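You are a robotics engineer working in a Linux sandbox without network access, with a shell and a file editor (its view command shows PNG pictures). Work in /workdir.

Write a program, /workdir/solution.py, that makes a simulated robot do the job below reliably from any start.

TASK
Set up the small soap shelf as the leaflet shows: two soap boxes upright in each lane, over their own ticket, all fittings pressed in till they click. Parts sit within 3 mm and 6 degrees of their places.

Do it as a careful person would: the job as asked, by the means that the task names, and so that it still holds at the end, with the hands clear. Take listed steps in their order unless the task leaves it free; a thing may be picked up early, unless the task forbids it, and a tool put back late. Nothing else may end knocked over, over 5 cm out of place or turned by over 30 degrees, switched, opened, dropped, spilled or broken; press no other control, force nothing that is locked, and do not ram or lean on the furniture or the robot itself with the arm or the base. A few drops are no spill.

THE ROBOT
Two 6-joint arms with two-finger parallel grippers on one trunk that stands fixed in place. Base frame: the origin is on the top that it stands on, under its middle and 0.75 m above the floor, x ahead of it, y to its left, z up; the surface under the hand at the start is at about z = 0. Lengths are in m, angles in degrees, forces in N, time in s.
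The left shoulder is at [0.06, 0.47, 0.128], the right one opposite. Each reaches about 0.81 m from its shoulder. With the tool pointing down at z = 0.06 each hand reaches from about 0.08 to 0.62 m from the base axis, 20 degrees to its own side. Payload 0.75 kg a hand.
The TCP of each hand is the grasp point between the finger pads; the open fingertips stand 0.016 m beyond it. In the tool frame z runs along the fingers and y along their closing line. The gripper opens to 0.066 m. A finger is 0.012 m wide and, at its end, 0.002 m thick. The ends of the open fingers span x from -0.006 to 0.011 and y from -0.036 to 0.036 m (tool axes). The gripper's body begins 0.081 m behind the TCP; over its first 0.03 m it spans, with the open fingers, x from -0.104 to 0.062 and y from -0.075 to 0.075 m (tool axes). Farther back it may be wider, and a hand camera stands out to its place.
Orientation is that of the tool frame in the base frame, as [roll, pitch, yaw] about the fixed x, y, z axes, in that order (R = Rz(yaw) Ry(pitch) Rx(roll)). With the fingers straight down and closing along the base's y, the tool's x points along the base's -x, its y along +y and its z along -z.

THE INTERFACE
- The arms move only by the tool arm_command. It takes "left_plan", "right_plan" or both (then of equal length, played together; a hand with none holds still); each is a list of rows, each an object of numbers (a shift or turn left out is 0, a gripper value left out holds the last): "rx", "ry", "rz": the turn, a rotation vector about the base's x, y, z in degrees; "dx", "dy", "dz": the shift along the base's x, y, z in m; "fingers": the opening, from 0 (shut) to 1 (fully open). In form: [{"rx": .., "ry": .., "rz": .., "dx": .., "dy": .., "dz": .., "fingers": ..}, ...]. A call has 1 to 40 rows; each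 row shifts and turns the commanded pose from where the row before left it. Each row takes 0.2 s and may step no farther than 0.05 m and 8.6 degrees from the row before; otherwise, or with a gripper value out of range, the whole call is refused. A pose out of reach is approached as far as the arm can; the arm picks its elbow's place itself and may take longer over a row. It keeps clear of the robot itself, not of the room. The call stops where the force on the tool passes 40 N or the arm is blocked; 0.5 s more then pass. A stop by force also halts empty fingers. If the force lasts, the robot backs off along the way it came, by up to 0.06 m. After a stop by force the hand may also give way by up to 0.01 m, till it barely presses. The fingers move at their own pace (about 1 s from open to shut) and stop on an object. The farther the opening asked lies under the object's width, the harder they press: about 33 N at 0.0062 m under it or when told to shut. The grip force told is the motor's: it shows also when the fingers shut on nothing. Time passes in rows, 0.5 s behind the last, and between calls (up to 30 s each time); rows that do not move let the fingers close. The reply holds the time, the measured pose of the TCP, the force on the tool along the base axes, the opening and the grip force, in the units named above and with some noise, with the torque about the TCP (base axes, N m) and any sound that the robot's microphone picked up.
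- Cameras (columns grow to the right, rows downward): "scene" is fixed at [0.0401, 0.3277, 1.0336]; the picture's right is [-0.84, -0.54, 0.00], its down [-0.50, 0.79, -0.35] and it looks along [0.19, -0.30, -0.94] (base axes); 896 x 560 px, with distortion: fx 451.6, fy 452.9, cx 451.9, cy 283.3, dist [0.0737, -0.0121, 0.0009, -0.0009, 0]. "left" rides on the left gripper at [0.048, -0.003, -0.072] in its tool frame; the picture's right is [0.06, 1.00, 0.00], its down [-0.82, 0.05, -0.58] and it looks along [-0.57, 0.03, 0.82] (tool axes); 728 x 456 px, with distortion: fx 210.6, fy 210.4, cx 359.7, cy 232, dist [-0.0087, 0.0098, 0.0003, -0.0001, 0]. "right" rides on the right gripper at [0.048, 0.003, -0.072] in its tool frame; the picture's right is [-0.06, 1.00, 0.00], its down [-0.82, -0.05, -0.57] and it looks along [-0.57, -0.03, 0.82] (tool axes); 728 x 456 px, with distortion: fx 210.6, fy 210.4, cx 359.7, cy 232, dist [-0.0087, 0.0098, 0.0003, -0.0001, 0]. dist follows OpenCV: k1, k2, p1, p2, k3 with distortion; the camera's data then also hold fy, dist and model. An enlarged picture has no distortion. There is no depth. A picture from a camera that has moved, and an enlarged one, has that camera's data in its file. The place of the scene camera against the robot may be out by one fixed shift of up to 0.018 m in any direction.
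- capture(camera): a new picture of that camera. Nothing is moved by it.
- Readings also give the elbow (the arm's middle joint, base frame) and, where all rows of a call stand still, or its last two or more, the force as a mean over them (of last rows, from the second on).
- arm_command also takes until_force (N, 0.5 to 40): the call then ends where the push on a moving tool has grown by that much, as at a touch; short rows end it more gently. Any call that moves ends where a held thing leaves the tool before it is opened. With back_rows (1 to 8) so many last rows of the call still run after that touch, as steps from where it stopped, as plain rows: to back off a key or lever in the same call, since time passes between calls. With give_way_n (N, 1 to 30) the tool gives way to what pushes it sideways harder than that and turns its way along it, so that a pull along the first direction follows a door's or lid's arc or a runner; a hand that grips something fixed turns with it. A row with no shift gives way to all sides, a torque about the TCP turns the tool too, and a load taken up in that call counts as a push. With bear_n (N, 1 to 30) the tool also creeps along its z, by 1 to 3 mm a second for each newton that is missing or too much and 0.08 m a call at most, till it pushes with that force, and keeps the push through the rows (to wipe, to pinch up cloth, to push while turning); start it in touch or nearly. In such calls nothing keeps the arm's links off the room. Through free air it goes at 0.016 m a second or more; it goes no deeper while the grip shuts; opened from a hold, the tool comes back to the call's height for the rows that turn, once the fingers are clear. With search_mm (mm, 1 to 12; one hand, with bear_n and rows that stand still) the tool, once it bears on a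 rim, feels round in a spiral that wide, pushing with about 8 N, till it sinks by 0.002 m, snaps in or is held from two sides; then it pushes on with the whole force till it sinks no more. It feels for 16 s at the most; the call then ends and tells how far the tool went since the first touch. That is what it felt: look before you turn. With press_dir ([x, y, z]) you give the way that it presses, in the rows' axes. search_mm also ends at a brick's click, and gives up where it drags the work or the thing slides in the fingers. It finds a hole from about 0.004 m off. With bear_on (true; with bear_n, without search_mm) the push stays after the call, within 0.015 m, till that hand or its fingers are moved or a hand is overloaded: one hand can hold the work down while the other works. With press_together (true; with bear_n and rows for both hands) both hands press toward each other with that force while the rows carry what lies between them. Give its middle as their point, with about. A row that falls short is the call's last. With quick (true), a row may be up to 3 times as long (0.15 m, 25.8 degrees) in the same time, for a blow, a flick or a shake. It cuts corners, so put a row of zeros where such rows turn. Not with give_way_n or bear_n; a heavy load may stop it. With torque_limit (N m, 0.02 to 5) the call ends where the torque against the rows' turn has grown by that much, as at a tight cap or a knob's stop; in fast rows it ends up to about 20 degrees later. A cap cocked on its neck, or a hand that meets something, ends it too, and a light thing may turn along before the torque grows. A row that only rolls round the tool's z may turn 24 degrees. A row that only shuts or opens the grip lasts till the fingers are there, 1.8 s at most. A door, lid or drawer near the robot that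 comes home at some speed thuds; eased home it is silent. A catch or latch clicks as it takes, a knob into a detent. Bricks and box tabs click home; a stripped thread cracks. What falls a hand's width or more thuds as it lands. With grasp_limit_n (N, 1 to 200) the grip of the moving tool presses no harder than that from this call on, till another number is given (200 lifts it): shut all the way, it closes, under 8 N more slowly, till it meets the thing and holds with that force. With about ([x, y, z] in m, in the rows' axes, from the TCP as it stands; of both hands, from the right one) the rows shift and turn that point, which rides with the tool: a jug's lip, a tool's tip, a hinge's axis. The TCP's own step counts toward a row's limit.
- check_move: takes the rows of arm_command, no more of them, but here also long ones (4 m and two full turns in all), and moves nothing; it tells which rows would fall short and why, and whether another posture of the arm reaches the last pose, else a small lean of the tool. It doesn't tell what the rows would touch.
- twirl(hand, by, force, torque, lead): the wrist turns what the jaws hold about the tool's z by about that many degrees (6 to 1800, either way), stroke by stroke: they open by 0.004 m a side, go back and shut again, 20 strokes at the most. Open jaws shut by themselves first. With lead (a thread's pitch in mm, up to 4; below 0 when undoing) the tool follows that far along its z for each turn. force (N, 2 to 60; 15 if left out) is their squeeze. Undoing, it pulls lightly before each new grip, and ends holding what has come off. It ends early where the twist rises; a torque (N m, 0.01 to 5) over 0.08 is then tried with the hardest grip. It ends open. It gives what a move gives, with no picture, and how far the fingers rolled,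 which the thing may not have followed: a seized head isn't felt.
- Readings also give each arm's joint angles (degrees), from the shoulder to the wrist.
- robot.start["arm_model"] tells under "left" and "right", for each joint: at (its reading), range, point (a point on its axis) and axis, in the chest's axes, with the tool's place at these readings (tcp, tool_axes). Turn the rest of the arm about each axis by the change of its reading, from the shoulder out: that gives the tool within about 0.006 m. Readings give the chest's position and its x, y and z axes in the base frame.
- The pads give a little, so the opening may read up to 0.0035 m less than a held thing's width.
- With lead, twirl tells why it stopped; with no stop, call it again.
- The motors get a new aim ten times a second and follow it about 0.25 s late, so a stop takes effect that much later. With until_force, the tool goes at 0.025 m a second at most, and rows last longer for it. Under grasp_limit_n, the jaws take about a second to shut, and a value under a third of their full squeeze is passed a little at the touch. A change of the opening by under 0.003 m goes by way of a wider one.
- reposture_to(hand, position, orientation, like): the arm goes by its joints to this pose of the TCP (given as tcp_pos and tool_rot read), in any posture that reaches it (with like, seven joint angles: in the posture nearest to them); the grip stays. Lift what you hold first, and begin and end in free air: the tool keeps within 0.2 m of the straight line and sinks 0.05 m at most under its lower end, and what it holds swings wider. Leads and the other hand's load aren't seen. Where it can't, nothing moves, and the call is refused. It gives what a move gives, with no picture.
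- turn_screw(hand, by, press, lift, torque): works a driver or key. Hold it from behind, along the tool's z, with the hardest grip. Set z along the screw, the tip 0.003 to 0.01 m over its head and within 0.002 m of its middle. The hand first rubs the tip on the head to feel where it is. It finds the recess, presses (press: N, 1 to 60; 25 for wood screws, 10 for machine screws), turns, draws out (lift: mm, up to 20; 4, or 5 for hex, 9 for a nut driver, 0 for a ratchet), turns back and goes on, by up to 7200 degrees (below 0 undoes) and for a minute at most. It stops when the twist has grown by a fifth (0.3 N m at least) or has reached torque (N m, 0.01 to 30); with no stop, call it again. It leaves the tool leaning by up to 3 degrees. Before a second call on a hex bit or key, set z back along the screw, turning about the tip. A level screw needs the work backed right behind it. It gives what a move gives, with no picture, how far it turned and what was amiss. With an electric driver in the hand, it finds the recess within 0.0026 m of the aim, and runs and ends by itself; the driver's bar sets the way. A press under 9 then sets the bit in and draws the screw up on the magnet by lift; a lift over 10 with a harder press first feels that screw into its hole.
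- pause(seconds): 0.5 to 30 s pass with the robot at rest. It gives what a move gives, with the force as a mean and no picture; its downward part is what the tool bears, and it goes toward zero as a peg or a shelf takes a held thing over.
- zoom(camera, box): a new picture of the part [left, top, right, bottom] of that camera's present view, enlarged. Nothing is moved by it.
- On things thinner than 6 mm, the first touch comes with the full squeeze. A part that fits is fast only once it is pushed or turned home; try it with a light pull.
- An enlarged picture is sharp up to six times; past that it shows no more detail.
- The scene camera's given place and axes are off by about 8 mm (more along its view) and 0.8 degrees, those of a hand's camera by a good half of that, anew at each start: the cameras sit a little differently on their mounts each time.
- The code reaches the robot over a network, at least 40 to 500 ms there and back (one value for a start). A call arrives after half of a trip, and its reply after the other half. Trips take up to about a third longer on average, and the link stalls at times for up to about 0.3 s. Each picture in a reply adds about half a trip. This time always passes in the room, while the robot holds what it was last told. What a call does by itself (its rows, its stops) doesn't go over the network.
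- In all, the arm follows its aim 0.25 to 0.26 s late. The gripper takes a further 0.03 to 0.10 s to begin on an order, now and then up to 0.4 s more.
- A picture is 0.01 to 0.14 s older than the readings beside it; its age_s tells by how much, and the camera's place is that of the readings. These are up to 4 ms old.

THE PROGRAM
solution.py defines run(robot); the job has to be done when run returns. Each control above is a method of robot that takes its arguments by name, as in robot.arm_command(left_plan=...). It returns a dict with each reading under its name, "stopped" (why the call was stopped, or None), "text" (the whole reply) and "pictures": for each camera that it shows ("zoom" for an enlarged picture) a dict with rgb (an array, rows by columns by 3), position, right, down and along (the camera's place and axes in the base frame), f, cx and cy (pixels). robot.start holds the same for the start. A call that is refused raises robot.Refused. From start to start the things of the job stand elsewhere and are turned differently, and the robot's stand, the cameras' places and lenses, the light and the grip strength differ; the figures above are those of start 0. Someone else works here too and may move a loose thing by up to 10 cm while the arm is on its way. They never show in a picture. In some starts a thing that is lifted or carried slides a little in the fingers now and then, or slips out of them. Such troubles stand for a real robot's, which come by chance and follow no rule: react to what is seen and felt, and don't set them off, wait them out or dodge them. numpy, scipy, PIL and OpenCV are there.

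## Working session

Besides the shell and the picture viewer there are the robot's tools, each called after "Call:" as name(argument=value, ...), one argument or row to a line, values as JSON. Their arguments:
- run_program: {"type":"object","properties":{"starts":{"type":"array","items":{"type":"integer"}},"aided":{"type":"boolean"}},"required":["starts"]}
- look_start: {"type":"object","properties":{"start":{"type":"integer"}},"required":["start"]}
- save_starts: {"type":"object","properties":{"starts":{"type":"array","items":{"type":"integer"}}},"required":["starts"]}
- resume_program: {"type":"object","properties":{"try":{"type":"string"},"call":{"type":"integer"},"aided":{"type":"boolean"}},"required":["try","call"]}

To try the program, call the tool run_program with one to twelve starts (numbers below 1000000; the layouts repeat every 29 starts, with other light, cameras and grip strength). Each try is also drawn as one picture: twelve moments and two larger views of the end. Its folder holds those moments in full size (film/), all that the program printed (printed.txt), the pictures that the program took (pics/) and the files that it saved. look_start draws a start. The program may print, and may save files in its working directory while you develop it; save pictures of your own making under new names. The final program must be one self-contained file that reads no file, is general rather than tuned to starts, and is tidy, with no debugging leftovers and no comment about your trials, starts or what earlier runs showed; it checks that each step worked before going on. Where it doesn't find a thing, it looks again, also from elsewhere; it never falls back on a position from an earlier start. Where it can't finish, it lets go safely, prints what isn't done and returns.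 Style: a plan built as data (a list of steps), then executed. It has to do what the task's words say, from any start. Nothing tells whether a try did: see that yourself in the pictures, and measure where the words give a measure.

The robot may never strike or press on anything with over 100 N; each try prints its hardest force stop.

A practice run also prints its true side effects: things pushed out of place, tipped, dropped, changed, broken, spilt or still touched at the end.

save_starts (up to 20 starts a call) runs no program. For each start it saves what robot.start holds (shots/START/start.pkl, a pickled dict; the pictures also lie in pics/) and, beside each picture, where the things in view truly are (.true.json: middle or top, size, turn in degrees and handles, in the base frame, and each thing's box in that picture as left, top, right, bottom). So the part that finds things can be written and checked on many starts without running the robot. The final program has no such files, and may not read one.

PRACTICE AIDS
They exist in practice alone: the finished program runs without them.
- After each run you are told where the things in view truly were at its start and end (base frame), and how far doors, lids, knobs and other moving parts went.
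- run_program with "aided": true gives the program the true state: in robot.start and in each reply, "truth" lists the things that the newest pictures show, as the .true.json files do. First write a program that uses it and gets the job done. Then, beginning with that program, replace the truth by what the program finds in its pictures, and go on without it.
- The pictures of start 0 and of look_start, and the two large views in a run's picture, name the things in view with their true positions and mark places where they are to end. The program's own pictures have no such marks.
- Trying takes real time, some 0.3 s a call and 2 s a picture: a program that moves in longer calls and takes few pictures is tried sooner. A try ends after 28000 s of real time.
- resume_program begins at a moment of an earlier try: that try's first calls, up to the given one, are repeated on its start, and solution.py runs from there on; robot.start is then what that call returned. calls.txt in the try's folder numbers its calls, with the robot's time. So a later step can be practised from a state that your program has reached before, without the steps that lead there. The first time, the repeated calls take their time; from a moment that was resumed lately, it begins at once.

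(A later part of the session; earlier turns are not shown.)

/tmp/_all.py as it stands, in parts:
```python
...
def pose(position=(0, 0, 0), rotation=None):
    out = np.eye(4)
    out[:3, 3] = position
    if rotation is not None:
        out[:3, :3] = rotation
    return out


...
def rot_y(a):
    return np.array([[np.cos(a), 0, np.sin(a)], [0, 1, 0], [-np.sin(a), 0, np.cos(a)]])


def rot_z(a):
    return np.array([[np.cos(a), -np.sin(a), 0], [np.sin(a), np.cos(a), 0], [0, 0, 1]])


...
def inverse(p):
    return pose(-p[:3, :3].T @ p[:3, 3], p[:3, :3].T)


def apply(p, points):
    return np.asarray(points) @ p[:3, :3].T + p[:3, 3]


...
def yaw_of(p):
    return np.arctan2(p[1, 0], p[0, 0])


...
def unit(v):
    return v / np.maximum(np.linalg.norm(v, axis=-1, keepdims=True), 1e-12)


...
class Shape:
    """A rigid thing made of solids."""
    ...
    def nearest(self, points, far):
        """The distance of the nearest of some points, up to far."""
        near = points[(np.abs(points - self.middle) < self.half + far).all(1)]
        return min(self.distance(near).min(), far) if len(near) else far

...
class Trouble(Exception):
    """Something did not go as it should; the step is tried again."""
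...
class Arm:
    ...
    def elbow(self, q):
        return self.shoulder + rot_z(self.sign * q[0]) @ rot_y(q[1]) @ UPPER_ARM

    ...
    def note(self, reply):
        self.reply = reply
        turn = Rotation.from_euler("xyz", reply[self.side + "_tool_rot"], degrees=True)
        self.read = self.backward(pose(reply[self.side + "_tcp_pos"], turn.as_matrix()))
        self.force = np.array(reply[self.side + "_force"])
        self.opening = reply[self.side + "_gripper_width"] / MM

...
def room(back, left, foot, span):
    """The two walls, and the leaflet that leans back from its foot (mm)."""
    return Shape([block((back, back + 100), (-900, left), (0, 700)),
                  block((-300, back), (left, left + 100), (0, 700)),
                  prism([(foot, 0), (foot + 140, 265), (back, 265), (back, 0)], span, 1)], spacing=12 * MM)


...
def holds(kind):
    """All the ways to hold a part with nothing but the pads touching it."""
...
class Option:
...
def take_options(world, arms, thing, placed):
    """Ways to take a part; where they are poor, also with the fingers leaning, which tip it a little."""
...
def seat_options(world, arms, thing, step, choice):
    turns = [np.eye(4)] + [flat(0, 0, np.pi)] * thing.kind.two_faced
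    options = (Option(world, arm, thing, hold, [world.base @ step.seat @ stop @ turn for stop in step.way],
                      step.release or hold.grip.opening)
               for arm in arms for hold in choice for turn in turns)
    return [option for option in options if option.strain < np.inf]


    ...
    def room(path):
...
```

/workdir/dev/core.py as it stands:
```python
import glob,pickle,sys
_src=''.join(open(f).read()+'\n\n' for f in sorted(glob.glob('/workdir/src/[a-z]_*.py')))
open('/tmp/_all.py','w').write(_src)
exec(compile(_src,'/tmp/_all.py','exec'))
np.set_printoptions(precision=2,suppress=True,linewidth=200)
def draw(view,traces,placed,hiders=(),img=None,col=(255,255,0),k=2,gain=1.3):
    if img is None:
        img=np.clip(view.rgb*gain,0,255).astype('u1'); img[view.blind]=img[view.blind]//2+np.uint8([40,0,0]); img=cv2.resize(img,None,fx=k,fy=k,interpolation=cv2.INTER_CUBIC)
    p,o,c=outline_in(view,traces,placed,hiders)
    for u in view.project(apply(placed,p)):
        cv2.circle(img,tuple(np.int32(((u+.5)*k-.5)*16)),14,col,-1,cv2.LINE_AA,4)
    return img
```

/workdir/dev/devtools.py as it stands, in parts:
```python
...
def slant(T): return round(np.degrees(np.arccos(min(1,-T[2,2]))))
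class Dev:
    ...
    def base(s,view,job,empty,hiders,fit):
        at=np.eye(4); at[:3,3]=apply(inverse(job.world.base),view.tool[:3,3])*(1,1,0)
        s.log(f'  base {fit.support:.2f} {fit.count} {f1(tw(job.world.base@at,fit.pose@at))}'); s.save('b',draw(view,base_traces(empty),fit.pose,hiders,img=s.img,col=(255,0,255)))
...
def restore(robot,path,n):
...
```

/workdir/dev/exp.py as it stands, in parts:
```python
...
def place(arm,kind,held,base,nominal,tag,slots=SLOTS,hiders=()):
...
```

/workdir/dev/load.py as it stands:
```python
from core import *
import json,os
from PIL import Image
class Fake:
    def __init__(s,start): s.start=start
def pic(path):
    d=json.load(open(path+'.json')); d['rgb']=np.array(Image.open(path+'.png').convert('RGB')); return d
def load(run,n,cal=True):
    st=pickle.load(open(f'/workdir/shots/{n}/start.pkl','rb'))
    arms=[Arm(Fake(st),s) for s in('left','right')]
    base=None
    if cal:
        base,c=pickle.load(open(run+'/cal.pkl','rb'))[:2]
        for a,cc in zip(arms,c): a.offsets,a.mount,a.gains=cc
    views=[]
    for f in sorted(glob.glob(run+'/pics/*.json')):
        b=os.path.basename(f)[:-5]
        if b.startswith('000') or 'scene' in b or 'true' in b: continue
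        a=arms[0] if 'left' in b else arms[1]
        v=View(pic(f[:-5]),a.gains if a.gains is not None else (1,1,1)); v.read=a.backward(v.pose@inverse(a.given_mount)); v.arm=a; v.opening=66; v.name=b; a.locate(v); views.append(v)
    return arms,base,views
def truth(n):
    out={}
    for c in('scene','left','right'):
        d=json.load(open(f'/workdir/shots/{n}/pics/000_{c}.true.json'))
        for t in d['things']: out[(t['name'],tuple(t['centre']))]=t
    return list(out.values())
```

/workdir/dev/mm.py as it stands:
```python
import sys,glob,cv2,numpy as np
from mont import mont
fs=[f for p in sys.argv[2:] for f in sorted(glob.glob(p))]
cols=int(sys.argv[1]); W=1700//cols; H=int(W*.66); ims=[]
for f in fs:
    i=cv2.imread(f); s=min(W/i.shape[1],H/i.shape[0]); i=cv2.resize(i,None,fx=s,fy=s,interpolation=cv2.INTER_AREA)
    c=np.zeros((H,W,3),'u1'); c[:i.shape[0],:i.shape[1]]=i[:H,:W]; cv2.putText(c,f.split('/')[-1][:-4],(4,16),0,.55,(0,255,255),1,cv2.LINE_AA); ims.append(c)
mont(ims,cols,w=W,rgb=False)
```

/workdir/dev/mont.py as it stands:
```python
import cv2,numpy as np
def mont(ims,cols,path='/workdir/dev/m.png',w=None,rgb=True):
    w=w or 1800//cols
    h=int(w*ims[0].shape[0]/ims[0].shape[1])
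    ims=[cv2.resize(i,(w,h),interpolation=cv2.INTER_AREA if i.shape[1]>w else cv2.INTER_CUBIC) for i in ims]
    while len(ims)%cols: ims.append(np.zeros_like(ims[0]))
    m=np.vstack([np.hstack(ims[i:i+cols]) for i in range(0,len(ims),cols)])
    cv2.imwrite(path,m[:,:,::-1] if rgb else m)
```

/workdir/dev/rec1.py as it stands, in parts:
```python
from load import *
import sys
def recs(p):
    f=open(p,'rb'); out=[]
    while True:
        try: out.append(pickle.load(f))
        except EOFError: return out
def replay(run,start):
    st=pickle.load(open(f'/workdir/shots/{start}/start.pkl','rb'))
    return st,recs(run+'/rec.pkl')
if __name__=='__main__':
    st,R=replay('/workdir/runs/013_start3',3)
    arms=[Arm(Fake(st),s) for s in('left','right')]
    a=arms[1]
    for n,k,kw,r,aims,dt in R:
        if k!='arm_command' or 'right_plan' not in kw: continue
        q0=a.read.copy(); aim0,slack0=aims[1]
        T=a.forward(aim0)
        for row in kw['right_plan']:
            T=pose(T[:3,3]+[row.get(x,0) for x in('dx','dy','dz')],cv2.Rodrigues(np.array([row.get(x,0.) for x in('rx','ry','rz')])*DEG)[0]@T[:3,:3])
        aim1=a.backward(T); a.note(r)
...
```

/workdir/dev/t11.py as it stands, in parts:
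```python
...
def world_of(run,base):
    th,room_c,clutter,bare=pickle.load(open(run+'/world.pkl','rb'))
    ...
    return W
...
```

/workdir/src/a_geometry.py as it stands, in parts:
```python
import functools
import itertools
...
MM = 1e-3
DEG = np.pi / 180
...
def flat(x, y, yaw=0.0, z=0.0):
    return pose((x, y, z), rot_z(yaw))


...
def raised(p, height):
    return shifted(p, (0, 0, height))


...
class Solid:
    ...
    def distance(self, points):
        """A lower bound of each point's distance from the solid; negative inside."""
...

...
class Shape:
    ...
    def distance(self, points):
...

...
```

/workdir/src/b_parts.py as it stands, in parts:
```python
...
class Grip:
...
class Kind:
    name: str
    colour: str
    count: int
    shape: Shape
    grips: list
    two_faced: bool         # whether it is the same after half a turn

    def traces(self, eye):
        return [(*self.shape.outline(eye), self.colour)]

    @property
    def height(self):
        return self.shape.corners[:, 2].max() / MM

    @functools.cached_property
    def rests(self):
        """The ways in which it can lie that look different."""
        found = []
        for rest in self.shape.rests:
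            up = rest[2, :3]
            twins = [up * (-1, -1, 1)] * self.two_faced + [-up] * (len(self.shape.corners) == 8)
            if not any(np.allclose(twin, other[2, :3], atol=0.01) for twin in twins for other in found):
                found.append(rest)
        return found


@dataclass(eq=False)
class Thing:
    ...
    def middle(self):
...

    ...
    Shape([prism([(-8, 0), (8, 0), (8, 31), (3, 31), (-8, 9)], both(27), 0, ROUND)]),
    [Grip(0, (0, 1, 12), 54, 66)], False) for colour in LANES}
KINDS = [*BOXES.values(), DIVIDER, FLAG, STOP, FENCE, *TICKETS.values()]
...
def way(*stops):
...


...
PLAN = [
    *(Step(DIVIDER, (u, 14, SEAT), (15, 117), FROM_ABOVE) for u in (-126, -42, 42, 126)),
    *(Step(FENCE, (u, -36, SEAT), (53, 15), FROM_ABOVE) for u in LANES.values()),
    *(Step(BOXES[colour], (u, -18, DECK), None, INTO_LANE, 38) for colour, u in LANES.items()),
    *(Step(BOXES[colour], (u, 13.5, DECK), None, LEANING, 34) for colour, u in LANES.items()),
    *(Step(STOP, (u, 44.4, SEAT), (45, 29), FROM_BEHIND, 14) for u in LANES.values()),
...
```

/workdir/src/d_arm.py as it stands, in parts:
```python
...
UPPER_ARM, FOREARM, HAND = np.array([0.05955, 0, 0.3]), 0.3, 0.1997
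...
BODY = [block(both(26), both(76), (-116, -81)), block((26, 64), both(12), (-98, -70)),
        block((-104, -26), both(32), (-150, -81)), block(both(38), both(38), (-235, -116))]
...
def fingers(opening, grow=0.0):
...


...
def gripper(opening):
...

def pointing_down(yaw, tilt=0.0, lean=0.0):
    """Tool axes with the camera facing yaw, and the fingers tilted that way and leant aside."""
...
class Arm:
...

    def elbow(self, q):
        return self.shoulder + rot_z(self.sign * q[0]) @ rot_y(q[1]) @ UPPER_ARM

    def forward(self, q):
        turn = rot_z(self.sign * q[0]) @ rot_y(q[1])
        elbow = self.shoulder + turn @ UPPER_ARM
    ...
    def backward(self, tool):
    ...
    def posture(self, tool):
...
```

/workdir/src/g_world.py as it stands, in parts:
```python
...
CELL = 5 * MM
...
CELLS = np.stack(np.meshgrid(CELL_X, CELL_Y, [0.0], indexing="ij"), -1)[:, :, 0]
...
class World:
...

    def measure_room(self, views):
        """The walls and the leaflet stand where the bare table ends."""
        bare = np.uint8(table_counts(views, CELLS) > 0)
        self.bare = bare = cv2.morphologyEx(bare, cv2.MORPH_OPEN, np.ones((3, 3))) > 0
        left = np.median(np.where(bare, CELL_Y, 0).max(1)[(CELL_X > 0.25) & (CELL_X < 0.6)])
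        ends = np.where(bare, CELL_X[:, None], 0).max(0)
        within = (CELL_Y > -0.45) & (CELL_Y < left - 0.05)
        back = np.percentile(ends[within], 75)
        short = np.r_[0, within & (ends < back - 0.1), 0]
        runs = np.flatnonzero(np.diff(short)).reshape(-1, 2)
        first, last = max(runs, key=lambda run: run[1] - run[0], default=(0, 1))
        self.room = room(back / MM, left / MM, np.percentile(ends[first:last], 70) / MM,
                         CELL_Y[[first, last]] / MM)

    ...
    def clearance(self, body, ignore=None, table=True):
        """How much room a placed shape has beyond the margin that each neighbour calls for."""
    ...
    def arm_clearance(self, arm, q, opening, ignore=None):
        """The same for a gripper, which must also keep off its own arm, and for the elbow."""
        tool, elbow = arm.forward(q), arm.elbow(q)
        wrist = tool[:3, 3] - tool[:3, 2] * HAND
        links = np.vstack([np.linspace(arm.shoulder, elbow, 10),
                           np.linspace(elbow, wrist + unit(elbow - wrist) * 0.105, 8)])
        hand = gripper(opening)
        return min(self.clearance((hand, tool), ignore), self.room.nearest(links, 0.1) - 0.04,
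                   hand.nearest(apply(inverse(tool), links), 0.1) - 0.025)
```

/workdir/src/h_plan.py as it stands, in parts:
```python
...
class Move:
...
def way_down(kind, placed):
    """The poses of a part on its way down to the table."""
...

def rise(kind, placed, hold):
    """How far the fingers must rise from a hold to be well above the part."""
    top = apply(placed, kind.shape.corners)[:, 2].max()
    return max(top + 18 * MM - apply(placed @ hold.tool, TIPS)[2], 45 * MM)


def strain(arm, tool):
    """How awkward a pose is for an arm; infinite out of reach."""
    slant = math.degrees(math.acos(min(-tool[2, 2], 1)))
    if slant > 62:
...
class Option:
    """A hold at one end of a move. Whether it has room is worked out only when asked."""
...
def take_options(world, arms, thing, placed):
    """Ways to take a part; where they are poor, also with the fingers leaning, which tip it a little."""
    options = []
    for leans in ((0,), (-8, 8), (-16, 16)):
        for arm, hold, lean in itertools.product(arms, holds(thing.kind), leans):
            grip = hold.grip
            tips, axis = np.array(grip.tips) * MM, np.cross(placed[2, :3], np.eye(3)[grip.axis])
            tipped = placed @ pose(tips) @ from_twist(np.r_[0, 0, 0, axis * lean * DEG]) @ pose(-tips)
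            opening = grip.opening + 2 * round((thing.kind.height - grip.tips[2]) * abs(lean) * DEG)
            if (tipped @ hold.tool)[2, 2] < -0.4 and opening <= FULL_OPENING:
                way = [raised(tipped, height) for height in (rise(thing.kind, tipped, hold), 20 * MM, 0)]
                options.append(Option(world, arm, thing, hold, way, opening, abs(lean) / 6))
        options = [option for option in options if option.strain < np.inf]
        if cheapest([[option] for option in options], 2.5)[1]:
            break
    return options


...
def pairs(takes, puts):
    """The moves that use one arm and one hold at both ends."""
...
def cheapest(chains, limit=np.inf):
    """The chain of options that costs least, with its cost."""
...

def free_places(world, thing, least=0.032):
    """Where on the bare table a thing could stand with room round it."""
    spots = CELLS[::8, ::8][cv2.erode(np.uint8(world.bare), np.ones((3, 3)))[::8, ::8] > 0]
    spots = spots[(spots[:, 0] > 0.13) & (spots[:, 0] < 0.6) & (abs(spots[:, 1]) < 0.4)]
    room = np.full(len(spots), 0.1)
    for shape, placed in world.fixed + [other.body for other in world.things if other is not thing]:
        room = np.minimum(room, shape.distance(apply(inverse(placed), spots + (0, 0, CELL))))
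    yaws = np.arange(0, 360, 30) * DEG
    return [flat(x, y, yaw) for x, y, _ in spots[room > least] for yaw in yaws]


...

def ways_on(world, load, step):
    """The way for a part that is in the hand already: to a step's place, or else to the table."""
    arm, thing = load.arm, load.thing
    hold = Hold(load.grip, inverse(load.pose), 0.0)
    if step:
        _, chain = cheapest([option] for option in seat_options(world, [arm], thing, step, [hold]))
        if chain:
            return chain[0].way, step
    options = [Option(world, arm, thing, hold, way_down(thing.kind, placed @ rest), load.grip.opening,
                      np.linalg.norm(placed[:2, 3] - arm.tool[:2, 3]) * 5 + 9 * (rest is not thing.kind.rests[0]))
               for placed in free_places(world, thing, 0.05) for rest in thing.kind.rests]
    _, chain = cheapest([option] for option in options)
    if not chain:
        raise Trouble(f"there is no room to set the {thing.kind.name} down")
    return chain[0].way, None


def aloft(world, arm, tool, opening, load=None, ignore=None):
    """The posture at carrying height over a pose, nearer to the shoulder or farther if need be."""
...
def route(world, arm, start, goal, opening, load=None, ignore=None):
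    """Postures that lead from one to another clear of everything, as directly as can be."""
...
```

View /workdir/runs/016_start3/film.png

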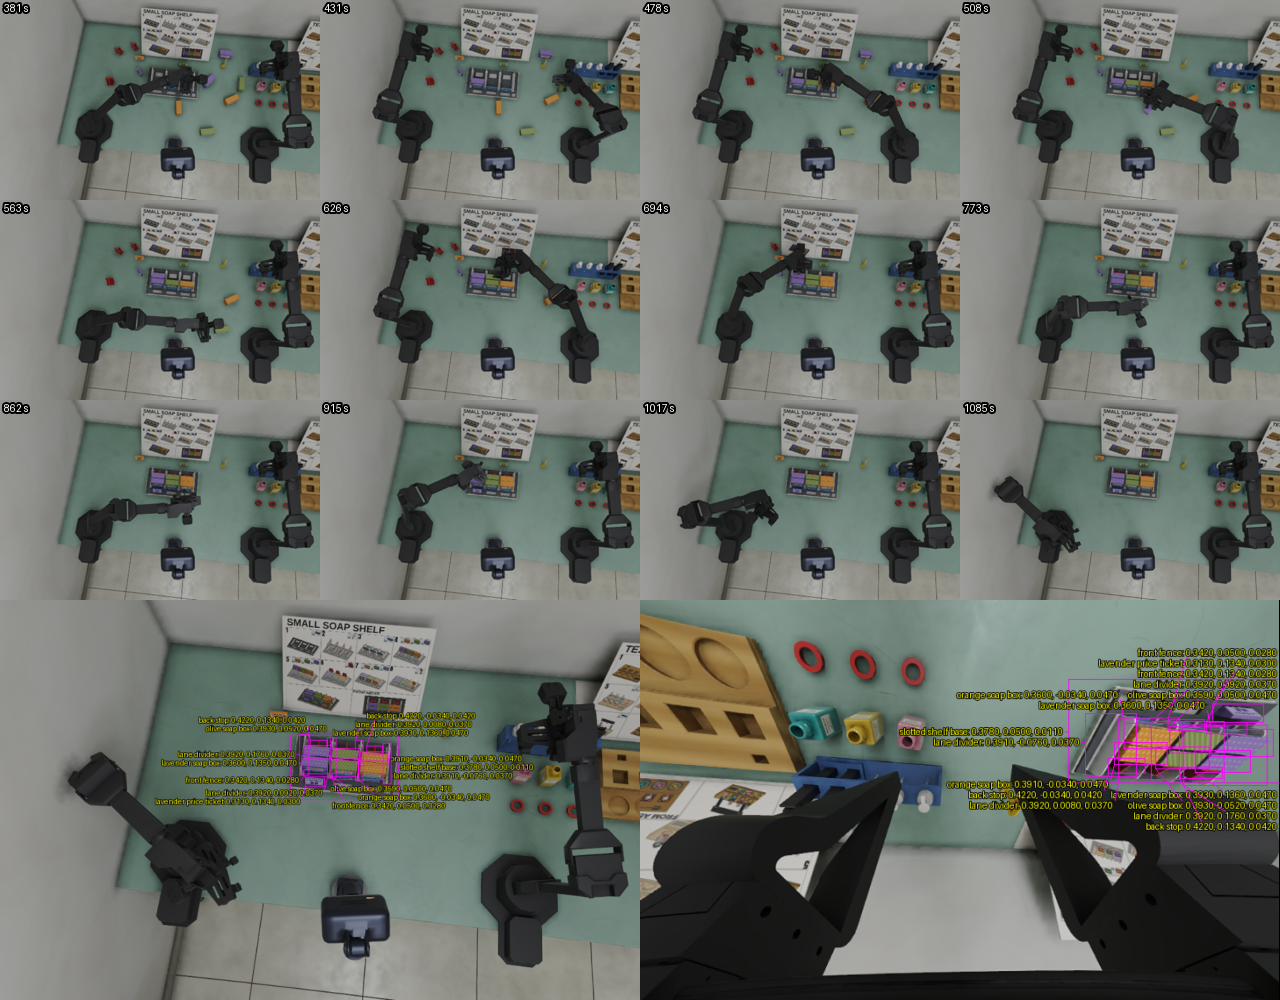

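```bash
cd /workdir/dev; cat t12.py; cat > w.py <<'EOF'
from rec1 import *
from devtools import *
def state(path,start):
    st=pickle.load(open(f'/workdir/shots/{start}/start.pkl','rb'))
    class F: 
        Refused=Exception
        def __init__(s): s.start=st
    import os; cwd=os.getcwd(); os.chdir('/tmp'); job=restore(F(),os.path.join(cwd,path),0); os.chdir(cwd); return job
EOF
python3 - <<'EOF'
from w import *
job=state('../runs/016_start3/state488.pkl',3); W=job.world
for s in W.room.solids: print(s.corners.min(0),s.corners.max(0))
a=job.arms[0]
for n,k,kw,r,aims,dt in recs('../runs/016_start3/rec.pkl'):
    if r['stopped']:
        a.note(r); print(n,a.joints/DEG,a.elbow(a.joints)*1e3,r['left_elbow'],r['left_force'])
for t in W.things:
    if not t.fitted: print(t.kind.name,t.middle*1e3,yaw_of(t.pose)/DEG)
EOF
```

```text
from t11 import *
def why(W,arm,q,op,ign=None):
    tool=arm.forward(q); body=(gripper(op),tool); o=[]
    for n,b in list(zip(('room','stand','base'),W.fixed))+[(t.kind.name,t.body) for t in W.things if t is not ign]:
        g=gap(body,b)
        if g<.012: o.append((n,round(g/MM)))
    elbow=arm.elbow(q); wrist = tool[:3, 3] - tool[:3, 2] * HAND
    l1=np.linspace(arm.shoulder, elbow, 10); l2=np.linspace(elbow, wrist + unit(elbow - wrist) * 0.105, 8)
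    for n,g in(('upper',gripper(op).nearest(apply(inverse(tool),l1),.1)-.025),('fore',gripper(op).nearest(apply(inverse(tool),l2),.1)-.025),('elbow',W.room.nearest(np.r_[l1,l2],.1)-.04),('clutter',gripper(op).nearest(apply(inverse(tool),W.clutter),.1)-.006)):
        if g<.008: o.append((n,round(g/MM)))
    return o
if __name__=='__main__':
  for n in (17,):
    run=f'/workdir/runs/010_start{n}'; arms,base,views=load(run,n); W=world_of(run,base)
    for step in PLAN:
        for k in range(3):
            try: m=next_move(W,arms,step)
            except Trouble as e:
                print(n,step,e); th=[t for t in W.things if t.kind is step.kind and not t.fitted][0]
                for o in sorted(seat_options(W,arms,th,step),key=lambda o:o.strain)[:8]: print(o.arm.side,round(o.strain,1),o.cost,slant(o.way[-1]@o.hold.tool),why(W,o.arm,o.arm.backward(o.way[-1]@o.hold.tool),o.opening,th))
                break
            T0=m.thing.pose@m.hold.tool; load_=(m.thing.kind.shape,inverse(m.hold.tool)); a,b=aloft(W,m.arm,T0,10,load_,m.thing),aloft(W,m.arm,m.way[0]@m.hold.tool,10,load_,m.thing)
            try: route(W,m.arm,a,b,m.hold.grip.width,load_,m.thing)
            except Trouble: print(n,step,'route',a/DEG,b/DEG,[why(W,m.arm,q,3,m.thing) for q in np.linspace(a,b,8)],[round(W.clearance((load_[0],m.arm.forward(q)@load_[1]),m.thing)/MM) for q in np.linspace(a,b,12)])
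            if step.kind is STOP: print(n,step,m.step is not None,m.arm.side,slant(m.way[-1]@m.hold.tool),m.arm.spare(m.arm.backward(m.way[-1]@m.hold.tool))/DEG)
            m.thing.pose=m.way[-1]
            if m.step: m.thing.fitted=True; m.thing.pose=base@step.seat; break
[ 0.74 -0.9   0.  ] [0.84 0.66 0.7 ]
[-0.3   0.66  0.  ] [0.74 0.76 0.7 ]
[ 0.54 -0.14  0.  ] [0.74 0.28 0.27]
554 [  75.64  -34.29  135.26  -30.54   72.13 -112.98] [ 30.28 586.07 409.41] [0.0329, 0.589, 0.4093] [0.4, 2.1, -1.4]
559 [ 100.36  -34.73  134.78  -21.13   92.47 -102.45] [ 81.93 589.97 408.49] [0.0861, 0.591, 0.4081] [-0.9, 1.5, -1.0]
564 [  94.84  -34.83  133.31    0.25   77.76 -111.55] [ 70.34 592.02 408.27] [0.0739, 0.594, 0.4068] [-0.6, 0.8, 0.5]
571 [ 70.69 -34.66 135.64   3.05  92.18  93.97] [ 19.79 584.77 408.64] [0.022, 0.5872, 0.4081] [0.3, -0.7, -0.3]
584 [112.91 -35.29 132.99   8.62  88.35 -42.21] [108.54 584.87 407.27] [0.1121, 0.5849, 0.4059] [0.9, 0.5, -2.7]
589 [ 109.85  -35.26  124.36   10.82   83.83 -107.51] [102.29 587.15 407.34] [0.106, 0.5879, 0.4062] [1.2, 1.3, -1.6]
606 [ 125.22  -38.8   132.76  -11.98   80.89 -107.25] [141.64 585.66 399.11] [0.1459, 0.585, 0.3978] [-1.3, 0.3, -0.3]
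lavender ticket [426.56 262.24  15.5 ] -138.0
orange ticket [517.35 274.49  15.5 ] -84.00000000000003
flag [ 521.35 -245.41   52.33] 160.0
olive ticket [505.94  -2.41  15.5 ] -84.00000000000003
```

```bash
cd /workdir; python3 - <<'EOF'
p='src/d_arm.py'; s=open(p).read()
s=s.replace('''    def elbow(self, q):
        return self.shoulder + rot_z(self.sign * q[0]) @ rot_y(q[1]) @ UPPER_ARM
''','''    def elbow(self, q):
        """The elbow's axis, and the corner where the upper arm bends towards it."""
        turn = rot_z(self.sign * q[0]) @ rot_y(q[1])
        return self.shoulder + turn @ UPPER_ARM, self.shoulder + turn[:, 2] * UPPER_ARM[2]
''')
open(p,'w').write(s)
p='src/g_world.py'; s=open(p).read()
s=s.replace("tool, elbow = arm.forward(q), arm.elbow(q)","tool, (elbow, corner) = arm.forward(q), arm.elbow(q)")
s=s.replace("""        return min(self.clearance((hand, tool), ignore), self.room.nearest(links, 0.1) - 0.04,
""","""        return min(self.clearance((hand, tool), ignore), self.room.nearest(np.r_[links, [corner]], 0.1) - 0.045,
""")
open(p,'w').write(s)
EOF
cd dev; cat >> w.py <<'EOF'
def why(W,arm,q,op,ign=None):
    tool=arm.forward(q); o=[]
    for nm,shape in(('fingers',fingers(op)),*((f'body{i}',Shape([b],5*MM)) for i,b in enumerate(BODY))):
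      for (n,b),m in zip(list(zip(('room','stand','base'),W.fixed))+[(t.kind.name,t.body) for t in W.things if t is not ign],[10,8,1]+[1 if t.fitted else 4 for t in W.things if t is not ign]):
        g=gap((shape,tool),b)
        if g<(m+2)*MM: o.append((nm,n,round(g/MM)))
    elbow,corner=arm.elbow(q); wrist = tool[:3, 3] - tool[:3, 2] * HAND
    l1=np.linspace(arm.shoulder, elbow, 10); l2=np.linspace(elbow, wrist + unit(elbow - wrist) * 0.105, 8)
    for n,g in(('upper',gripper(op).nearest(apply(inverse(tool),l1),.1)-.025),('fore',gripper(op).nearest(apply(inverse(tool),l2),.1)-.025),('elbow',W.room.nearest(np.r_[l1,l2,[corner]],.1)-.045),('clutter',gripper(op).nearest(apply(inverse(tool),W.clutter),.1)-.006),('table',apply(tool,gripper(op).corners)[:,2].min()-.002)):
        if g<.002: o.append((n,round(g/MM)))
    return o
def explain(W,opts,k=8):
    for o in sorted(opts,key=lambda o:o.strain)[:k]: print('  ',o.arm.side,o.hold.grip.tips,round(o.strain,1),round(o.cost,1),slant(o.way[-1]@o.hold.tool),[why(W,o.arm,o.arm.backward(w@o.hold.tool),o.opening,o.thing) for w in (o.way[-1],o.way[0])])
EOF
python3 - <<'EOF'
from w import *
job=state('../runs/016_start3/state488.pkl',3); W=job.world
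a=job.arms[0]
for waist, radius, tilt, roll in SWEEP:
    facing = rot_z(a.sign * waist * DEG); q=a.posture(pose(a.shoulder * (1, 1, 0) + facing @ (radius, 0, 0.23),facing @ rot_y(-tilt * DEG) @ pointing_down(a.sign * roll * DEG))); print(q/DEG,a.elbow(q)[1])
t=[t for t in W.things if t.kind.name=='olive ticket'][0]; step=PLAN[-3]; print(step)
explain(W,take_options(W,job.arms,t,t.pose),16); print(); explain(W,seat_options(W,job.arms,t,step,holds(t.kind)))
EOF
```

```text
[75.    0.58 89.12  0.   85.3  -0.  ] [0.06 0.47 0.43]
[42.    1.68 88.93  0.   74.38  0.  ] [0.07 0.46 0.43]
[20.   -2.11 94.03  0.   70.08 -0.  ] [0.05 0.47 0.43]
[-0.   -5.21 97.99 -0.   67.23 -0.  ] [0.03 0.47 0.43]
[14.   18.62 64.41  0.   96.97 90.  ] [0.15 0.45 0.41]
[ 5.    0.58 89.12  0.   85.3  90.  ] [0.06 0.47 0.43]
[  8.   -14.97 105.64   0.    89.33  90.  ] [-0.02  0.48  0.42]
[15.   -6.47 97.64 -0.   78.83  0.  ] [0.03 0.48 0.43]
[ 45.    -9.35 100.11   0.    89.24  -0.  ] [0.03 0.5  0.42]
[ 88.    -9.35 100.11   0.    89.24   0.  ] [0.06 0.52 0.42]
[  90.     -7.47   98.14   -0.     89.33 -165.  ] [0.06 0.51 0.43]
[  55.     -5.6    96.11   -0.     89.49 -165.  ] [0.04 0.49 0.43]
[  15.     -1.82   91.83   -0.     89.99 -165.  ] [0.05 0.47 0.43]
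the olive ticket at 0, -64.7 mm on the base
   right (0, 1, 12) 1.0 inf 30 [[('body1', 'orange box', -5), ('body1', 'back stop', -8)], []]
   right (0, 1, 12) 1.0 inf 30 [[('fingers', 'divider', 3), ('body2', 'olive box', -2), ('body2', 'orange box', -22), ('body2', 'orange box', -21), ('body2', 'divider', -7), ('body2', 'back stop', -3), ('body2', 'olive box', -4)], []]
   right (0, 1, 12) 1.6 inf 40 [[('fingers', 'back stop', 2), ('fingers', 'divider', 0), ('body1', 'orange box', -14), ('body1', 'back stop', -9)], []]
   right (0, 1, 12) 1.7 inf 40 [[('fingers', 'back stop', -1), ('fingers', 'divider', -1), ('body0', 'back stop', 0), ('body0', 'olive box', 2), ('body2', 'base', -4), ('body2', 'olive box', -2), ('body2', 'orange box', -31), ('body2', 'orange box', -30), ('body2', 'divider', -9), ('body2', 'back stop', -9), ('body2', 'front fence', -3), ('body2', 'olive box', -4)], [('body2', 'olive box', -1), ('body2', 'orange box', -11), ('body2', 'orange box', 0), ('body2', 'divider', 1)]]
   left (0, 1, 12) 1.7 inf 30 [[('fingers', 'divider', 3), ('body2', 'olive box', -2), ('body2', 'orange box', -22), ('body2', 'orange box', -21), ('body2', 'divider', -7), ('body2', 'back stop', -3), ('body2', 'olive box', -4)], []]
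   left (0, 1, 12) 1.8 inf 40 [[('fingers', 'back stop', -1), ('fingers', 'divider', -1), ('body0', 'back stop', 0), ('body0', 'olive box', 2), ('body2', 'base', -4), ('body2', 'olive box', -2), ('body2', 'orange box', -31), ('body2', 'orange box', -30), ('body2', 'divider', -9), ('body2', 'back stop', -9), ('body2', 'front fence', -3), ('body2', 'olive box', -4)], [('body2', 'olive box', -1), ('body2', 'orange box', -11), ('body2', 'orange box', 0), ('body2', 'divider', 1)]]
   left (0, 1, 12) 1.8 inf 40 [[('fingers', 'back stop', 2), ('fingers', 'divider', 0), ('body1', 'orange box', -14), ('body1', 'back stop', -9)], []]
   right (0, 1, 12) 2.1 inf 20 [[('body2', 'olive box', -2), ('body2', 'orange box', -5), ('body2', 'orange box', -5), ('body2', 'olive box', -2)], []]
   left (0, 1, 12) 2.5 inf 30 [[('body1', 'orange box', -5), ('body1', 'back stop', -8)], []]
   right (0, 1, 12) 2.5 inf 50 [[('fingers', 'back stop', -1), ('fingers', 'divider', -1), ('body0', 'orange box', -6), ('body0', 'divider', -2), ('body0', 'back stop', -9), ('body0', 'back stop', -6), ('body0', 'divider', -2), ('body0', 'olive box', -9), ('body1', 'base', 0), ('body1', 'orange box', -15), ('body1', 'back stop', -9), ('body3', 'olive box', 1), ('body3', 'orange box', 2), ('body3', 'orange box', -2), ('body3', 'olive box', -2)], [('body1', 'orange box', -6), ('body1', 'back stop', 2)]]
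   right (0, 1, 12) 2.5 inf 50 [[('fingers', 'base', 1), ('fingers', 'back stop', -1), ('fingers', 'divider', -2), ('fingers', 'olive box', 3), ('body0', 'orange box', -14), ('body0', 'divider', -6), ('body0', 'back stop', -12), ('body0', 'back stop', -13), ('body0', 'divider', -6), ('body0', 'olive box', -15), ('body2', 'base', -6), ('body2', 'olive box', -2), ('body2', 'orange box', -12), ('body2', 'orange box', -10), ('body2', 'divider', -12), ('body2', 'back stop', -3), ('body2', 'front fence', -23), ('body2', 'olive box', -4), ('body3', 'olive box', -6), ('body3', 'orange box', -6), ('body3', 'orange box', -6), ('body3', 'olive box', -4), ('table', -10)], [('body2', 'olive box', -2), ('body2', 'orange box', -17), ('body2', 'orange box', -14), ('body2', 'divider', -7), ('body2', 'olive box', -3)]]
   left (0, 1, 12) 2.6 inf 50 [[('fingers', 'base', 1), ('fingers', 'back stop', -1), ('fingers', 'divider', -2), ('fingers', 'olive box', 3), ('body0', 'orange box', -14), ('body0', 'divider', -6), ('body0', 'back stop', -12), ('body0', 'back stop', -13), ('body0', 'divider', -6), ('body0', 'olive box', -15), ('body2', 'base', -6), ('body2', 'olive box', -2), ('body2', 'orange box', -12), ('body2', 'orange box', -10), ('body2', 'divider', -12), ('body2', 'back stop', -3), ('body2', 'front fence', -23), ('body2', 'olive box', -4), ('body3', 'olive box', -6), ('body3', 'orange box', -6), ('body3', 'orange box', -6), ('body3', 'olive box', -4), ('table', -10)], [('body2', 'olive box', -2), ('body2', 'orange box', -17), ('body2', 'orange box', -14), ('body2', 'divider', -7), ('body2', 'olive box', -3)]]
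   left (0, 1, 12) 2.6 inf 50 [[('fingers', 'back stop', -1), ('fingers', 'divider', -1), ('body0', 'orange box', -6), ('body0', 'divider', -2), ('body0', 'back stop', -9), ('body0', 'back stop', -6), ('body0', 'divider', -2), ('body0', 'olive box', -9), ('body1', 'base', 0), ('body1', 'orange box', -15), ('body1', 'back stop', -9), ('body3', 'olive box', 1), ('body3', 'orange box', 2), ('body3', 'orange box', -2), ('body3', 'olive box', -2)], [('body1', 'orange box', -6), ('body1', 'back stop', 2)]]
   right (0, 1, 12) 3.6 inf 60 [[('fingers', 'base', -6), ('fingers', 'back stop', -3), ('fingers', 'back stop', 0), ('fingers', 'divider', -2), ('fingers', 'olive box', -3), ('body0', 'olive box', -5), ('body0', 'orange box', 0), ('body0', 'orange box', -17), ('body0', 'divider', -17), ('body0', 'back stop', -13), ('body0', 'back stop', -17), ('body0', 'divider', -17), ('body0', 'olive box', -17), ('body2', 'base', -6), ('body2', 'olive box', -2), ('body2', 'orange box', -23), ('body2', 'orange box', -21), ('body2', 'divider', -13), ('body2', 'back stop', -1), ('body2', 'front fence', -29), ('body2', 'olive box', -4), ('body3', 'olive box', -8), ('body3', 'orange box', -15), ('body3', 'orange box', -13), ('body3', 'divider', -12), ('body3', 'olive box', -8), ('table', -35)], [('body2', 'base', -3), ('body2', 'olive box', -2), ('body2', 'orange box', -22), ('body2', 'orange box', -22), ('body2', 'divider', -8), ('body2', 'front fence', -13), ('body2', 'olive box', -4)]]
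   right (0, 1, 12) 3.6 inf 60 [[('fingers', 'base', -1), ('fingers', 'back stop', -1), ('fingers', 'divider', -1), ('fingers', 'olive box', 3), ('body0', 'olive box', -1), ('body0', 'orange box', 3), ('body0', 'orange box', -17), ('body0', 'divider', -14), ('body0', 'back stop', -13), ('body0', 'back stop', -17), ('body0', 'divider', -14), ('body0', 'olive box', -17), ('body1', 'base', -6), ('body1', 'orange box', 2), ('body1', 'orange box', -15), ('body1', 'back stop', -8), ('body3', 'olive box', -8), ('body3', 'orange box', -15), ('body3', 'orange box', -13), ('body3', 'divider', -8), ('body3', 'olive box', -8), ('table', 1)], [('body1', 'orange box', 1), ('body1', 'orange box', -14), ('body1', 'back stop', -5)]]
   left (0, 1, 12) 3.8 inf 60 [[('fingers', 'base', -6), ('fingers', 'back stop', -3), ('fingers', 'back stop', 0), ('fingers', 'divider', -2), ('fingers', 'olive box', -3), ('body0', 'olive box', -5), ('body0', 'orange box', 0), ('body0', 'orange box', -17), ('body0', 'divider', -17), ('body0', 'back stop', -13), ('body0', 'back stop', -17), ('body0', 'divider', -17), ('body0', 'olive box', -17), ('body2', 'base', -6), ('body2', 'olive box', -2), ('body2', 'orange box', -23), ('body2', 'orange box', -21), ('body2', 'divider', -13), ('body2', 'back stop', -1), ('body2', 'front fence', -29), ('body2', 'olive box', -4), ('body3', 'olive box', -8), ('body3', 'orange box', -15), ('body3', 'orange box', -13), ('body3', 'divider', -12), ('body3', 'olive box', -8), ('table', -35)], [('body2', 'base', -3), ('body2', 'olive box', -2), ('body2', 'orange box', -22), ('body2', 'orange box', -22), ('body2', 'divider', -8), ('body2', 'front fence', -13), ('body2', 'olive box', -4)]]

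   left (0, 1, 12) 0.0 0.5 0 [[], []]
   left (0, 1, 12) 0.1 1.5 5 [[('fingers', 'lavender box', 3), ('fingers', 'olive box', 3), ('fingers', 'orange box', 3), ('fingers', 'divider', 2), ('fingers', 'divider', 2)], []]
   left (0, 1, 12) 0.1 0.7 5 [[], []]
   right (0, 1, 12) 0.1 0.7 5 [[], []]
   left (0, 1, 12) 0.1 inf 10 [[('fingers', 'lavender box', -1), ('fingers', 'olive box', -1), ('fingers', 'orange box', -1), ('fingers', 'divider', -1), ('fingers', 'divider', -1)], []]
   left (0, 1, 12) 0.1 0.6 0 [[], []]
   left (0, 1, 12) 0.1 0.9 10 [[], []]
   left (0, 1, 12) 0.2 0.8 5 [[], []]
```

```bash
cd /workdir; python3 - <<'EOF'
p='src/b_parts.py'; s=open(p).read()
s=s.replace("[Grip(0, (0, 1, 12), 54, 66)], False)","[Grip(0, (0, 1, 12), 54, 66), *(Grip(1, (x, 0, 5), 16, 32, 2) for x in (0, -15, 15))], False)")
open(p,'w').write(s)
p='src/a_geometry.py'; s=open(p).read()
s=s.replace("import functools","import copy\nimport functools")
open(p,'w').write(s)
p='src/g_world.py'; s=open(p).read()
s=s.replace('''    def measure_room(''','''    @property
    def loose(self):
        return [thing for thing in self.things if not thing.fitted]

    def having(self, things):
        other = copy.copy(self)
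        other.things = things
        return other

    def at_turn_of(self, kind):
        """The last step for a kind of part, and the world as it will be by then."""
        index = max(k for k, step in enumerate(PLAN) if step.kind is kind)
        left = [thing for thing in self.loose if any(step.kind is thing.kind for step in PLAN[index:])]
        return PLAN[index], self.having(
            left + [Thing(step.kind, self.base @ step.seat, True) for step in PLAN[:index]])

    def measure_room(''')
open(p,'w').write(s)
p='src/h_plan.py'; s=open(p).read()
a=s.index("def free_places("); b=s.index("def ways_on(")
s=s[:a]+'''def free_places(world, thing):
    """Where on the bare table a thing could stand, each with how crowded it is there."""
    spots = CELLS[::8, ::8][cv2.erode(np.uint8(world.bare), np.ones((3, 3)))[::8, ::8] > 0]
    spots = spots[(spots[:, 0] > 0.13) & (spots[:, 0] < 0.6) & (abs(spots[:, 1]) < 0.4)]
    room = np.full(len(spots), 0.09)
    for shape, placed in world.fixed + [other.body for other in world.things if other is not thing]:
        room = np.minimum(room, shape.distance(apply(inverse(placed), spots + (0, 0, CELL))))
    return [(flat(x, y, yaw * DEG), (0.09 - free) * 20)
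            for (x, y, _), free in zip(spots, room) if free > 0.03 for yaw in range(0, 360, 30)]


def relay(world, later, arms, thing, step, limit, keep_off=None):
    """The cheapest move to a stop on the table from which a part can later go to its place."""
    def best_of(options, count):
        chosen = []
        for option in sorted(options, key=lambda option: option.strain):
            if len(chosen) < count and option.strain < limit and option.cost < limit:
                chosen.append(option)
        return chosen

    takes = best_of(take_options(world, arms, thing, thing.pose), 14)
    puts = [put for arm in arms for put in best_of(seat_options(later, [arm], thing, step, holds(thing.kind)), 5)]
    ranked = []
    for placed, crowding in free_places(world, thing) if takes and puts else ():
        if keep_off is None or np.linalg.norm(placed[:3, 3] - keep_off) > 0.17:
            first = min(take.cost + strain(take.arm, placed @ take.hold.tool) for take in takes)
            if first < limit:
                second = min(put.cost + strain(put.arm, placed @ put.hold.tool) for put in puts)
                ranked.append((crowding + first + second, crowding, placed))
    best = (limit, None)
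    for rank, (bound, crowding, placed) in enumerate(sorted(ranked, key=lambda item: item[0])[:600]):
        if bound >= best[0] - 0.3 or (best[1] and rank > 60):
            break
        if world.clearance((thing.kind.shape, raised(placed, MM)), thing, table=False) < 12 * MM:
            continue
        down = way_down(thing.kind, placed)
        first, chain = cheapest(pairs(takes, [
            Option(world, take.arm, thing, take.hold, down, take.hold.grip.opening, crowding)
            for take in takes]), best[0])
        if chain:
            second, rest = cheapest(pairs([
                Option(later, put.arm, thing, put.hold, rising(thing.kind, placed, put.hold), put.hold.grip.opening)
                for put in puts], puts), best[0] - first)
            if rest:
                best = (first + second, as_move(*chain))
    return best


def as_move(take, put, step=None):
    return Move(take.arm, take.thing, take.hold, [stop @ take.hold.tool for stop in take.way],
                take.opening, put.way, step)


def easiest_take(world, arms, thing):
    return cheapest([option] for option in take_options(world, arms, thing, thing.pose))[0]


def fetching(world, arms, thing, limit, keep_off=None):
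    """A move that brings a part to where it is easy to take when its turn comes."""
    step, later = world.at_turn_of(thing.kind)
    return relay(world, later, arms, thing, step, limit, keep_off)[1]


def early_move(world, arms):
    """A move for a part that the shelf would hem in before its turn, if there is one."""
    for thing in world.loose:
        then = easiest_take(world.at_turn_of(thing.kind)[1], arms, thing)
        if then > 4 and then > easiest_take(world, arms, thing) + 2:
            move = fetching(world, arms, thing, 20)
            if move:
                return move


def next_move(world, arms, step):
    """The best move towards a step: straight to its place, to a stop on the table, or making room."""
    parts = [thing for thing in world.loose if thing.kind is step.kind]
    cost, chain = cheapest([pair for thing in parts for pair in pairs(
        take_options(world, arms, thing, thing.pose), seat_options(world, arms, thing, step, holds(step.kind)))])
    move = chain and as_move(*chain, step)
    for thing in parts:
        if cost > 4:
            longer, first = relay(world, world, arms, thing, step, min(cost - 2, 20))
            if first:
                cost, move = longer + 2, first
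    for thing in parts:
        for other in sorted(world.loose, key=lambda other: np.linalg.norm(other.middle - thing.middle))[1:5]:
            if not move and easiest_take(
                    world.having([t for t in world.things if t is not other]), arms, thing) < np.inf:
                move = fetching(world, arms, other, 20, thing.middle)
    if not move:
        raise Trouble(f"no {step.kind.name} can be brought to its place")
    return move


'''+s[b:]
s=s.replace('''def rise(kind, placed, hold):
    """How far the fingers must rise from a hold to be well above the part."""
    top = apply(placed, kind.shape.corners)[:, 2].max()
    return max(top + 18 * MM - apply(placed @ hold.tool, TIPS)[2], 45 * MM)
''','''def rise(kind, placed, hold):
    """How far the fingers must rise from a hold to be well above the part."""
    top = apply(placed, kind.shape.corners)[:, 2].max()
    return max(top + 18 * MM - apply(placed @ hold.tool, TIPS)[2], 45 * MM)


def rising(kind, placed, hold):
    return [raised(placed, height) for height in (rise(kind, placed, hold), 20 * MM, 0)]
''')
s=s.replace('''                way = [raised(tipped, height) for height in (rise(thing.kind, tipped, hold), 20 * MM, 0)]
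                options.append(Option(world, arm, thing, hold, way, opening, abs(lean) / 6))''','''                options.append(Option(world, arm, thing, hold, rising(thing.kind, tipped, hold), opening,
                                      abs(lean) / 6))''')
s=s.replace('''    options = [Option(world, arm, thing, hold, way_down(thing.kind, placed @ rest), load.grip.opening,
                      np.linalg.norm(placed[:2, 3] - arm.tool[:2, 3]) * 5 + 9 * (rest is not thing.kind.rests[0]))
               for placed in free_places(world, thing, 0.05) for rest in thing.kind.rests]
    _, chain = cheapest([option] for option in options)
''','''    options = [Option(world, arm, thing, hold, way_down(thing.kind, placed @ rest), load.grip.opening,
                      crowding + 9 * (rest is not thing.kind.rests[0]))
               for placed, crowding in free_places(world, thing) for rest in thing.kind.rests
               if world.clearance((thing.kind.shape, raised(placed @ rest, MM)), thing, table=False) > 12 * MM]
    _, chain = cheapest([option] for option in options)
''')
open(p,'w').write(s)
EOF
cd dev; cat t11.py | head -30; cat > t14.py <<'EOF'
from w import *
import sys,time
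from t11 import world_of
def sim(W,arms,tag):
    out=[]; t00=time.process_time()
    def do(m):
        T0=m.thing.pose@m.hold.tool; ld=(m.thing.kind.shape,inverse(m.hold.tool)); note=''
        try:
            a,b=aloft(W,m.arm,T0,10,ld,m.thing),aloft(W,m.arm,m.way[0]@m.hold.tool,10,ld,m.thing); route(W,m.arm,a,b,m.hold.grip.width,ld,m.thing)
        except Trouble as e: note=' ROUTE '+str(e)
        s=f'{m.thing.kind.name}:{m.arm.side[0]}{slant(m.take[-1])}/{slant(m.way[-1]@m.hold.tool)}{"" if m.step else " RELAY"+f1(m.thing.middle[:2]/MM)+f1(m.way[-1][:2,3]/MM)}{note}'
        m.thing.pose=m.way[-1]
        if m.step: m.thing.fitted=True; m.thing.pose=W.base@m.step.seat
        return s
    for k in range(5):
        m=early_move(W,arms)
        if not m: break
        out.append('EARLY '+do(m))
    for step in PLAN:
        for k in range(5):
            t0=time.process_time()
            try: m=next_move(W,arms,step)
            except Trouble as e: out.append(f'FAIL {step}'); break
            dt=time.process_time()-t0; s=do(m)
            if not m.step or 'ROUTE' in s or dt>8: out.append(s+f' {dt:.0f}s')
            if m.step: break
    print(tag,f'{time.process_time()-t00:.0f}s',out,flush=True)
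if __name__=='__main__':
    for x in sys.argv[1:]:
        if x.isdigit():
            run=f'/workdir/runs/010_start{x}'; arms,base,views=load(run,int(x)); sim(world_of(run,base),arms,x)
        else:
            job=state(x,int(x.split('start')[1].split('/')[0])); sim(job.world,job.arms,x)
EOF
(python3 t14.py ../runs/012_start3/state81.pkl 0 2 > /tmp/a.txt 2>&1 &  python3 t14.py 9 16 17 > /tmp/b.txt 2>&1; wait); cat /tmp/a.txt /tmp/b.txt
```

```text
from load import *
import time
KIND={k.name:k for k in KINDS}
def world_of(run,base):
    th,room_c,clutter,bare=pickle.load(open(run+'/world.pkl','rb'))
    W=World(); W.base=base; W.things=[Thing(KIND[k],p) for k,p in th]; W.room=Shape([Solid(c/MM) for c in room_c],12*MM); W.clutter=clutter; W.bare=bare
    return W
def slant(T): return round(np.degrees(np.arccos(min(1,-T[2,2]))))
if __name__=='__main__':
  for k in KINDS[2:7]+[KINDS[-1]]: print(k.name,[(g.tips,sorted(set(round(np.degrees(np.arctan2(h.tool[1-g.axis,2],-h.tool[2,2]))) for h in holds(k) if h.grip is g))) for g in k.grips[:2]])
  for run in sys.argv[1:]:
    n=int(run.split('start')[1]); run='/workdir/runs/'+run; arms,base,views=load(run,n); W=world_of(run,base); out=[]; t0=time.process_time()
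    for step in PLAN:
        for k in range(3):
            t=time.process_time()
            try: m=next_move(W,arms,step)
            except Trouble as e: out.append('FAIL '+str(e)); break
            T0=m.thing.pose@m.hold.tool; T1=m.way[-1]@m.hold.tool; load_=(m.thing.kind.shape,inverse(m.hold.tool))
            r=route(W,m.arm,aloft(W,m.arm,T0,10,load_,m.thing),aloft(W,m.arm,m.way[0]@m.hold.tool,10,load_,m.thing),m.hold.grip.width,load_,m.thing)
            out.append(f"{step.kind.name[:3]}{'' if m.step else '~'} {m.arm.side[0]} t{slant(T0)}/{slant(T1)} s{m.arm.spare(m.arm.backward(T0))/DEG:.0f}/{m.arm.spare(m.arm.backward(T1))/DEG:.0f} c{W.arm_clearance(m.arm,m.arm.backward(T0),m.hold.grip.opening,m.thing)/MM:.0f}/{W.arm_clearance(m.arm,m.arm.backward(T1),step.release or m.hold.grip.opening,m.thing)/MM:.0f} r{len(r)} {time.process_time()-t:.0f}s")
            m.thing.pose=m.way[-1]
            if m.step: m.thing.fitted=True; m.thing.pose=base@step.seat; break
    print(n,round(time.process_time()-t0),' | '.join(out))
../runs/012_start3/state81.pkl 24s ['lavender box:r5/5 RELAY[596.2 -251.9][140.0 60.0] 1s', 'olive box:l20/23 ROUTE no room for the left arm above its work 0s', 'back stop:l15/15 RELAY[591.7 315.5][180.0 60.0] 2s', 'olive ticket:l20/20 RELAY[505.9 -2.4][220.0 340.0] 10s']
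0 13s ['divider:l0/0 RELAY[300.2 221.3][180.0 100.0] 1s', 'back stop:l30/30 RELAY[110.4 296.5][140.0 60.0] 3s', 'back stop:l40/50 RELAY[162.3 340.1][140.0 -180.0] 1s']
2 10s []
9 20s ['lavender box:r15/15 RELAY[345.0 -148.9][140.0 140.0] 1s', 'olive box:r15/15 RELAY[497.7 -59.0][140.0 140.0] 1s', 'lavender box:r15/15 RELAY[123.6 -251.5][140.0 140.0] 1s', 'olive box:r15/15 RELAY[271.3 -252.3][140.0 140.0] 1s', 'back stop:l16/0 RELAY[699.5 456.3][180.0 300.0] 2s']
16 23s ['divider:l10/10 RELAY[292.4 503.5][140.0 -20.0] 1s', 'lavender box:r0/0 RELAY[507.9 -286.1][140.0 -60.0] 1s', 'back stop:l0/0 RELAY[424.5 447.5][140.0 -60.0] 1s', 'lavender ticket:l10/10 RELAY[498.6 22.0][180.0 -60.0] 9s']
17 25s ['divider:l5/5 RELAY[430.8 401.7][140.0 60.0] 1s', 'lavender box:r0/0 RELAY[322.2 -160.4][140.0 60.0] 2s', 'lavender box:r5/5 RELAY[113.8 -224.0][140.0 60.0] 1s', 'olive box:r0/0 RELAY[471.1 -271.4][140.0 -140.0] 1s', 'back stop:l10/10 RELAY[572.8 308.4][260.0 300.0] 7s', 'back stop:l10/10 RELAY[663.5 381.5][220.0 100.0] 3s']
```

```bash
cd /workdir/dev; python3 mm.py 3 '../runs/016_start3/v0[2468]b.jpg' '../runs/016_start3/v08[ac].jpg'
```

```text
(no output)
```

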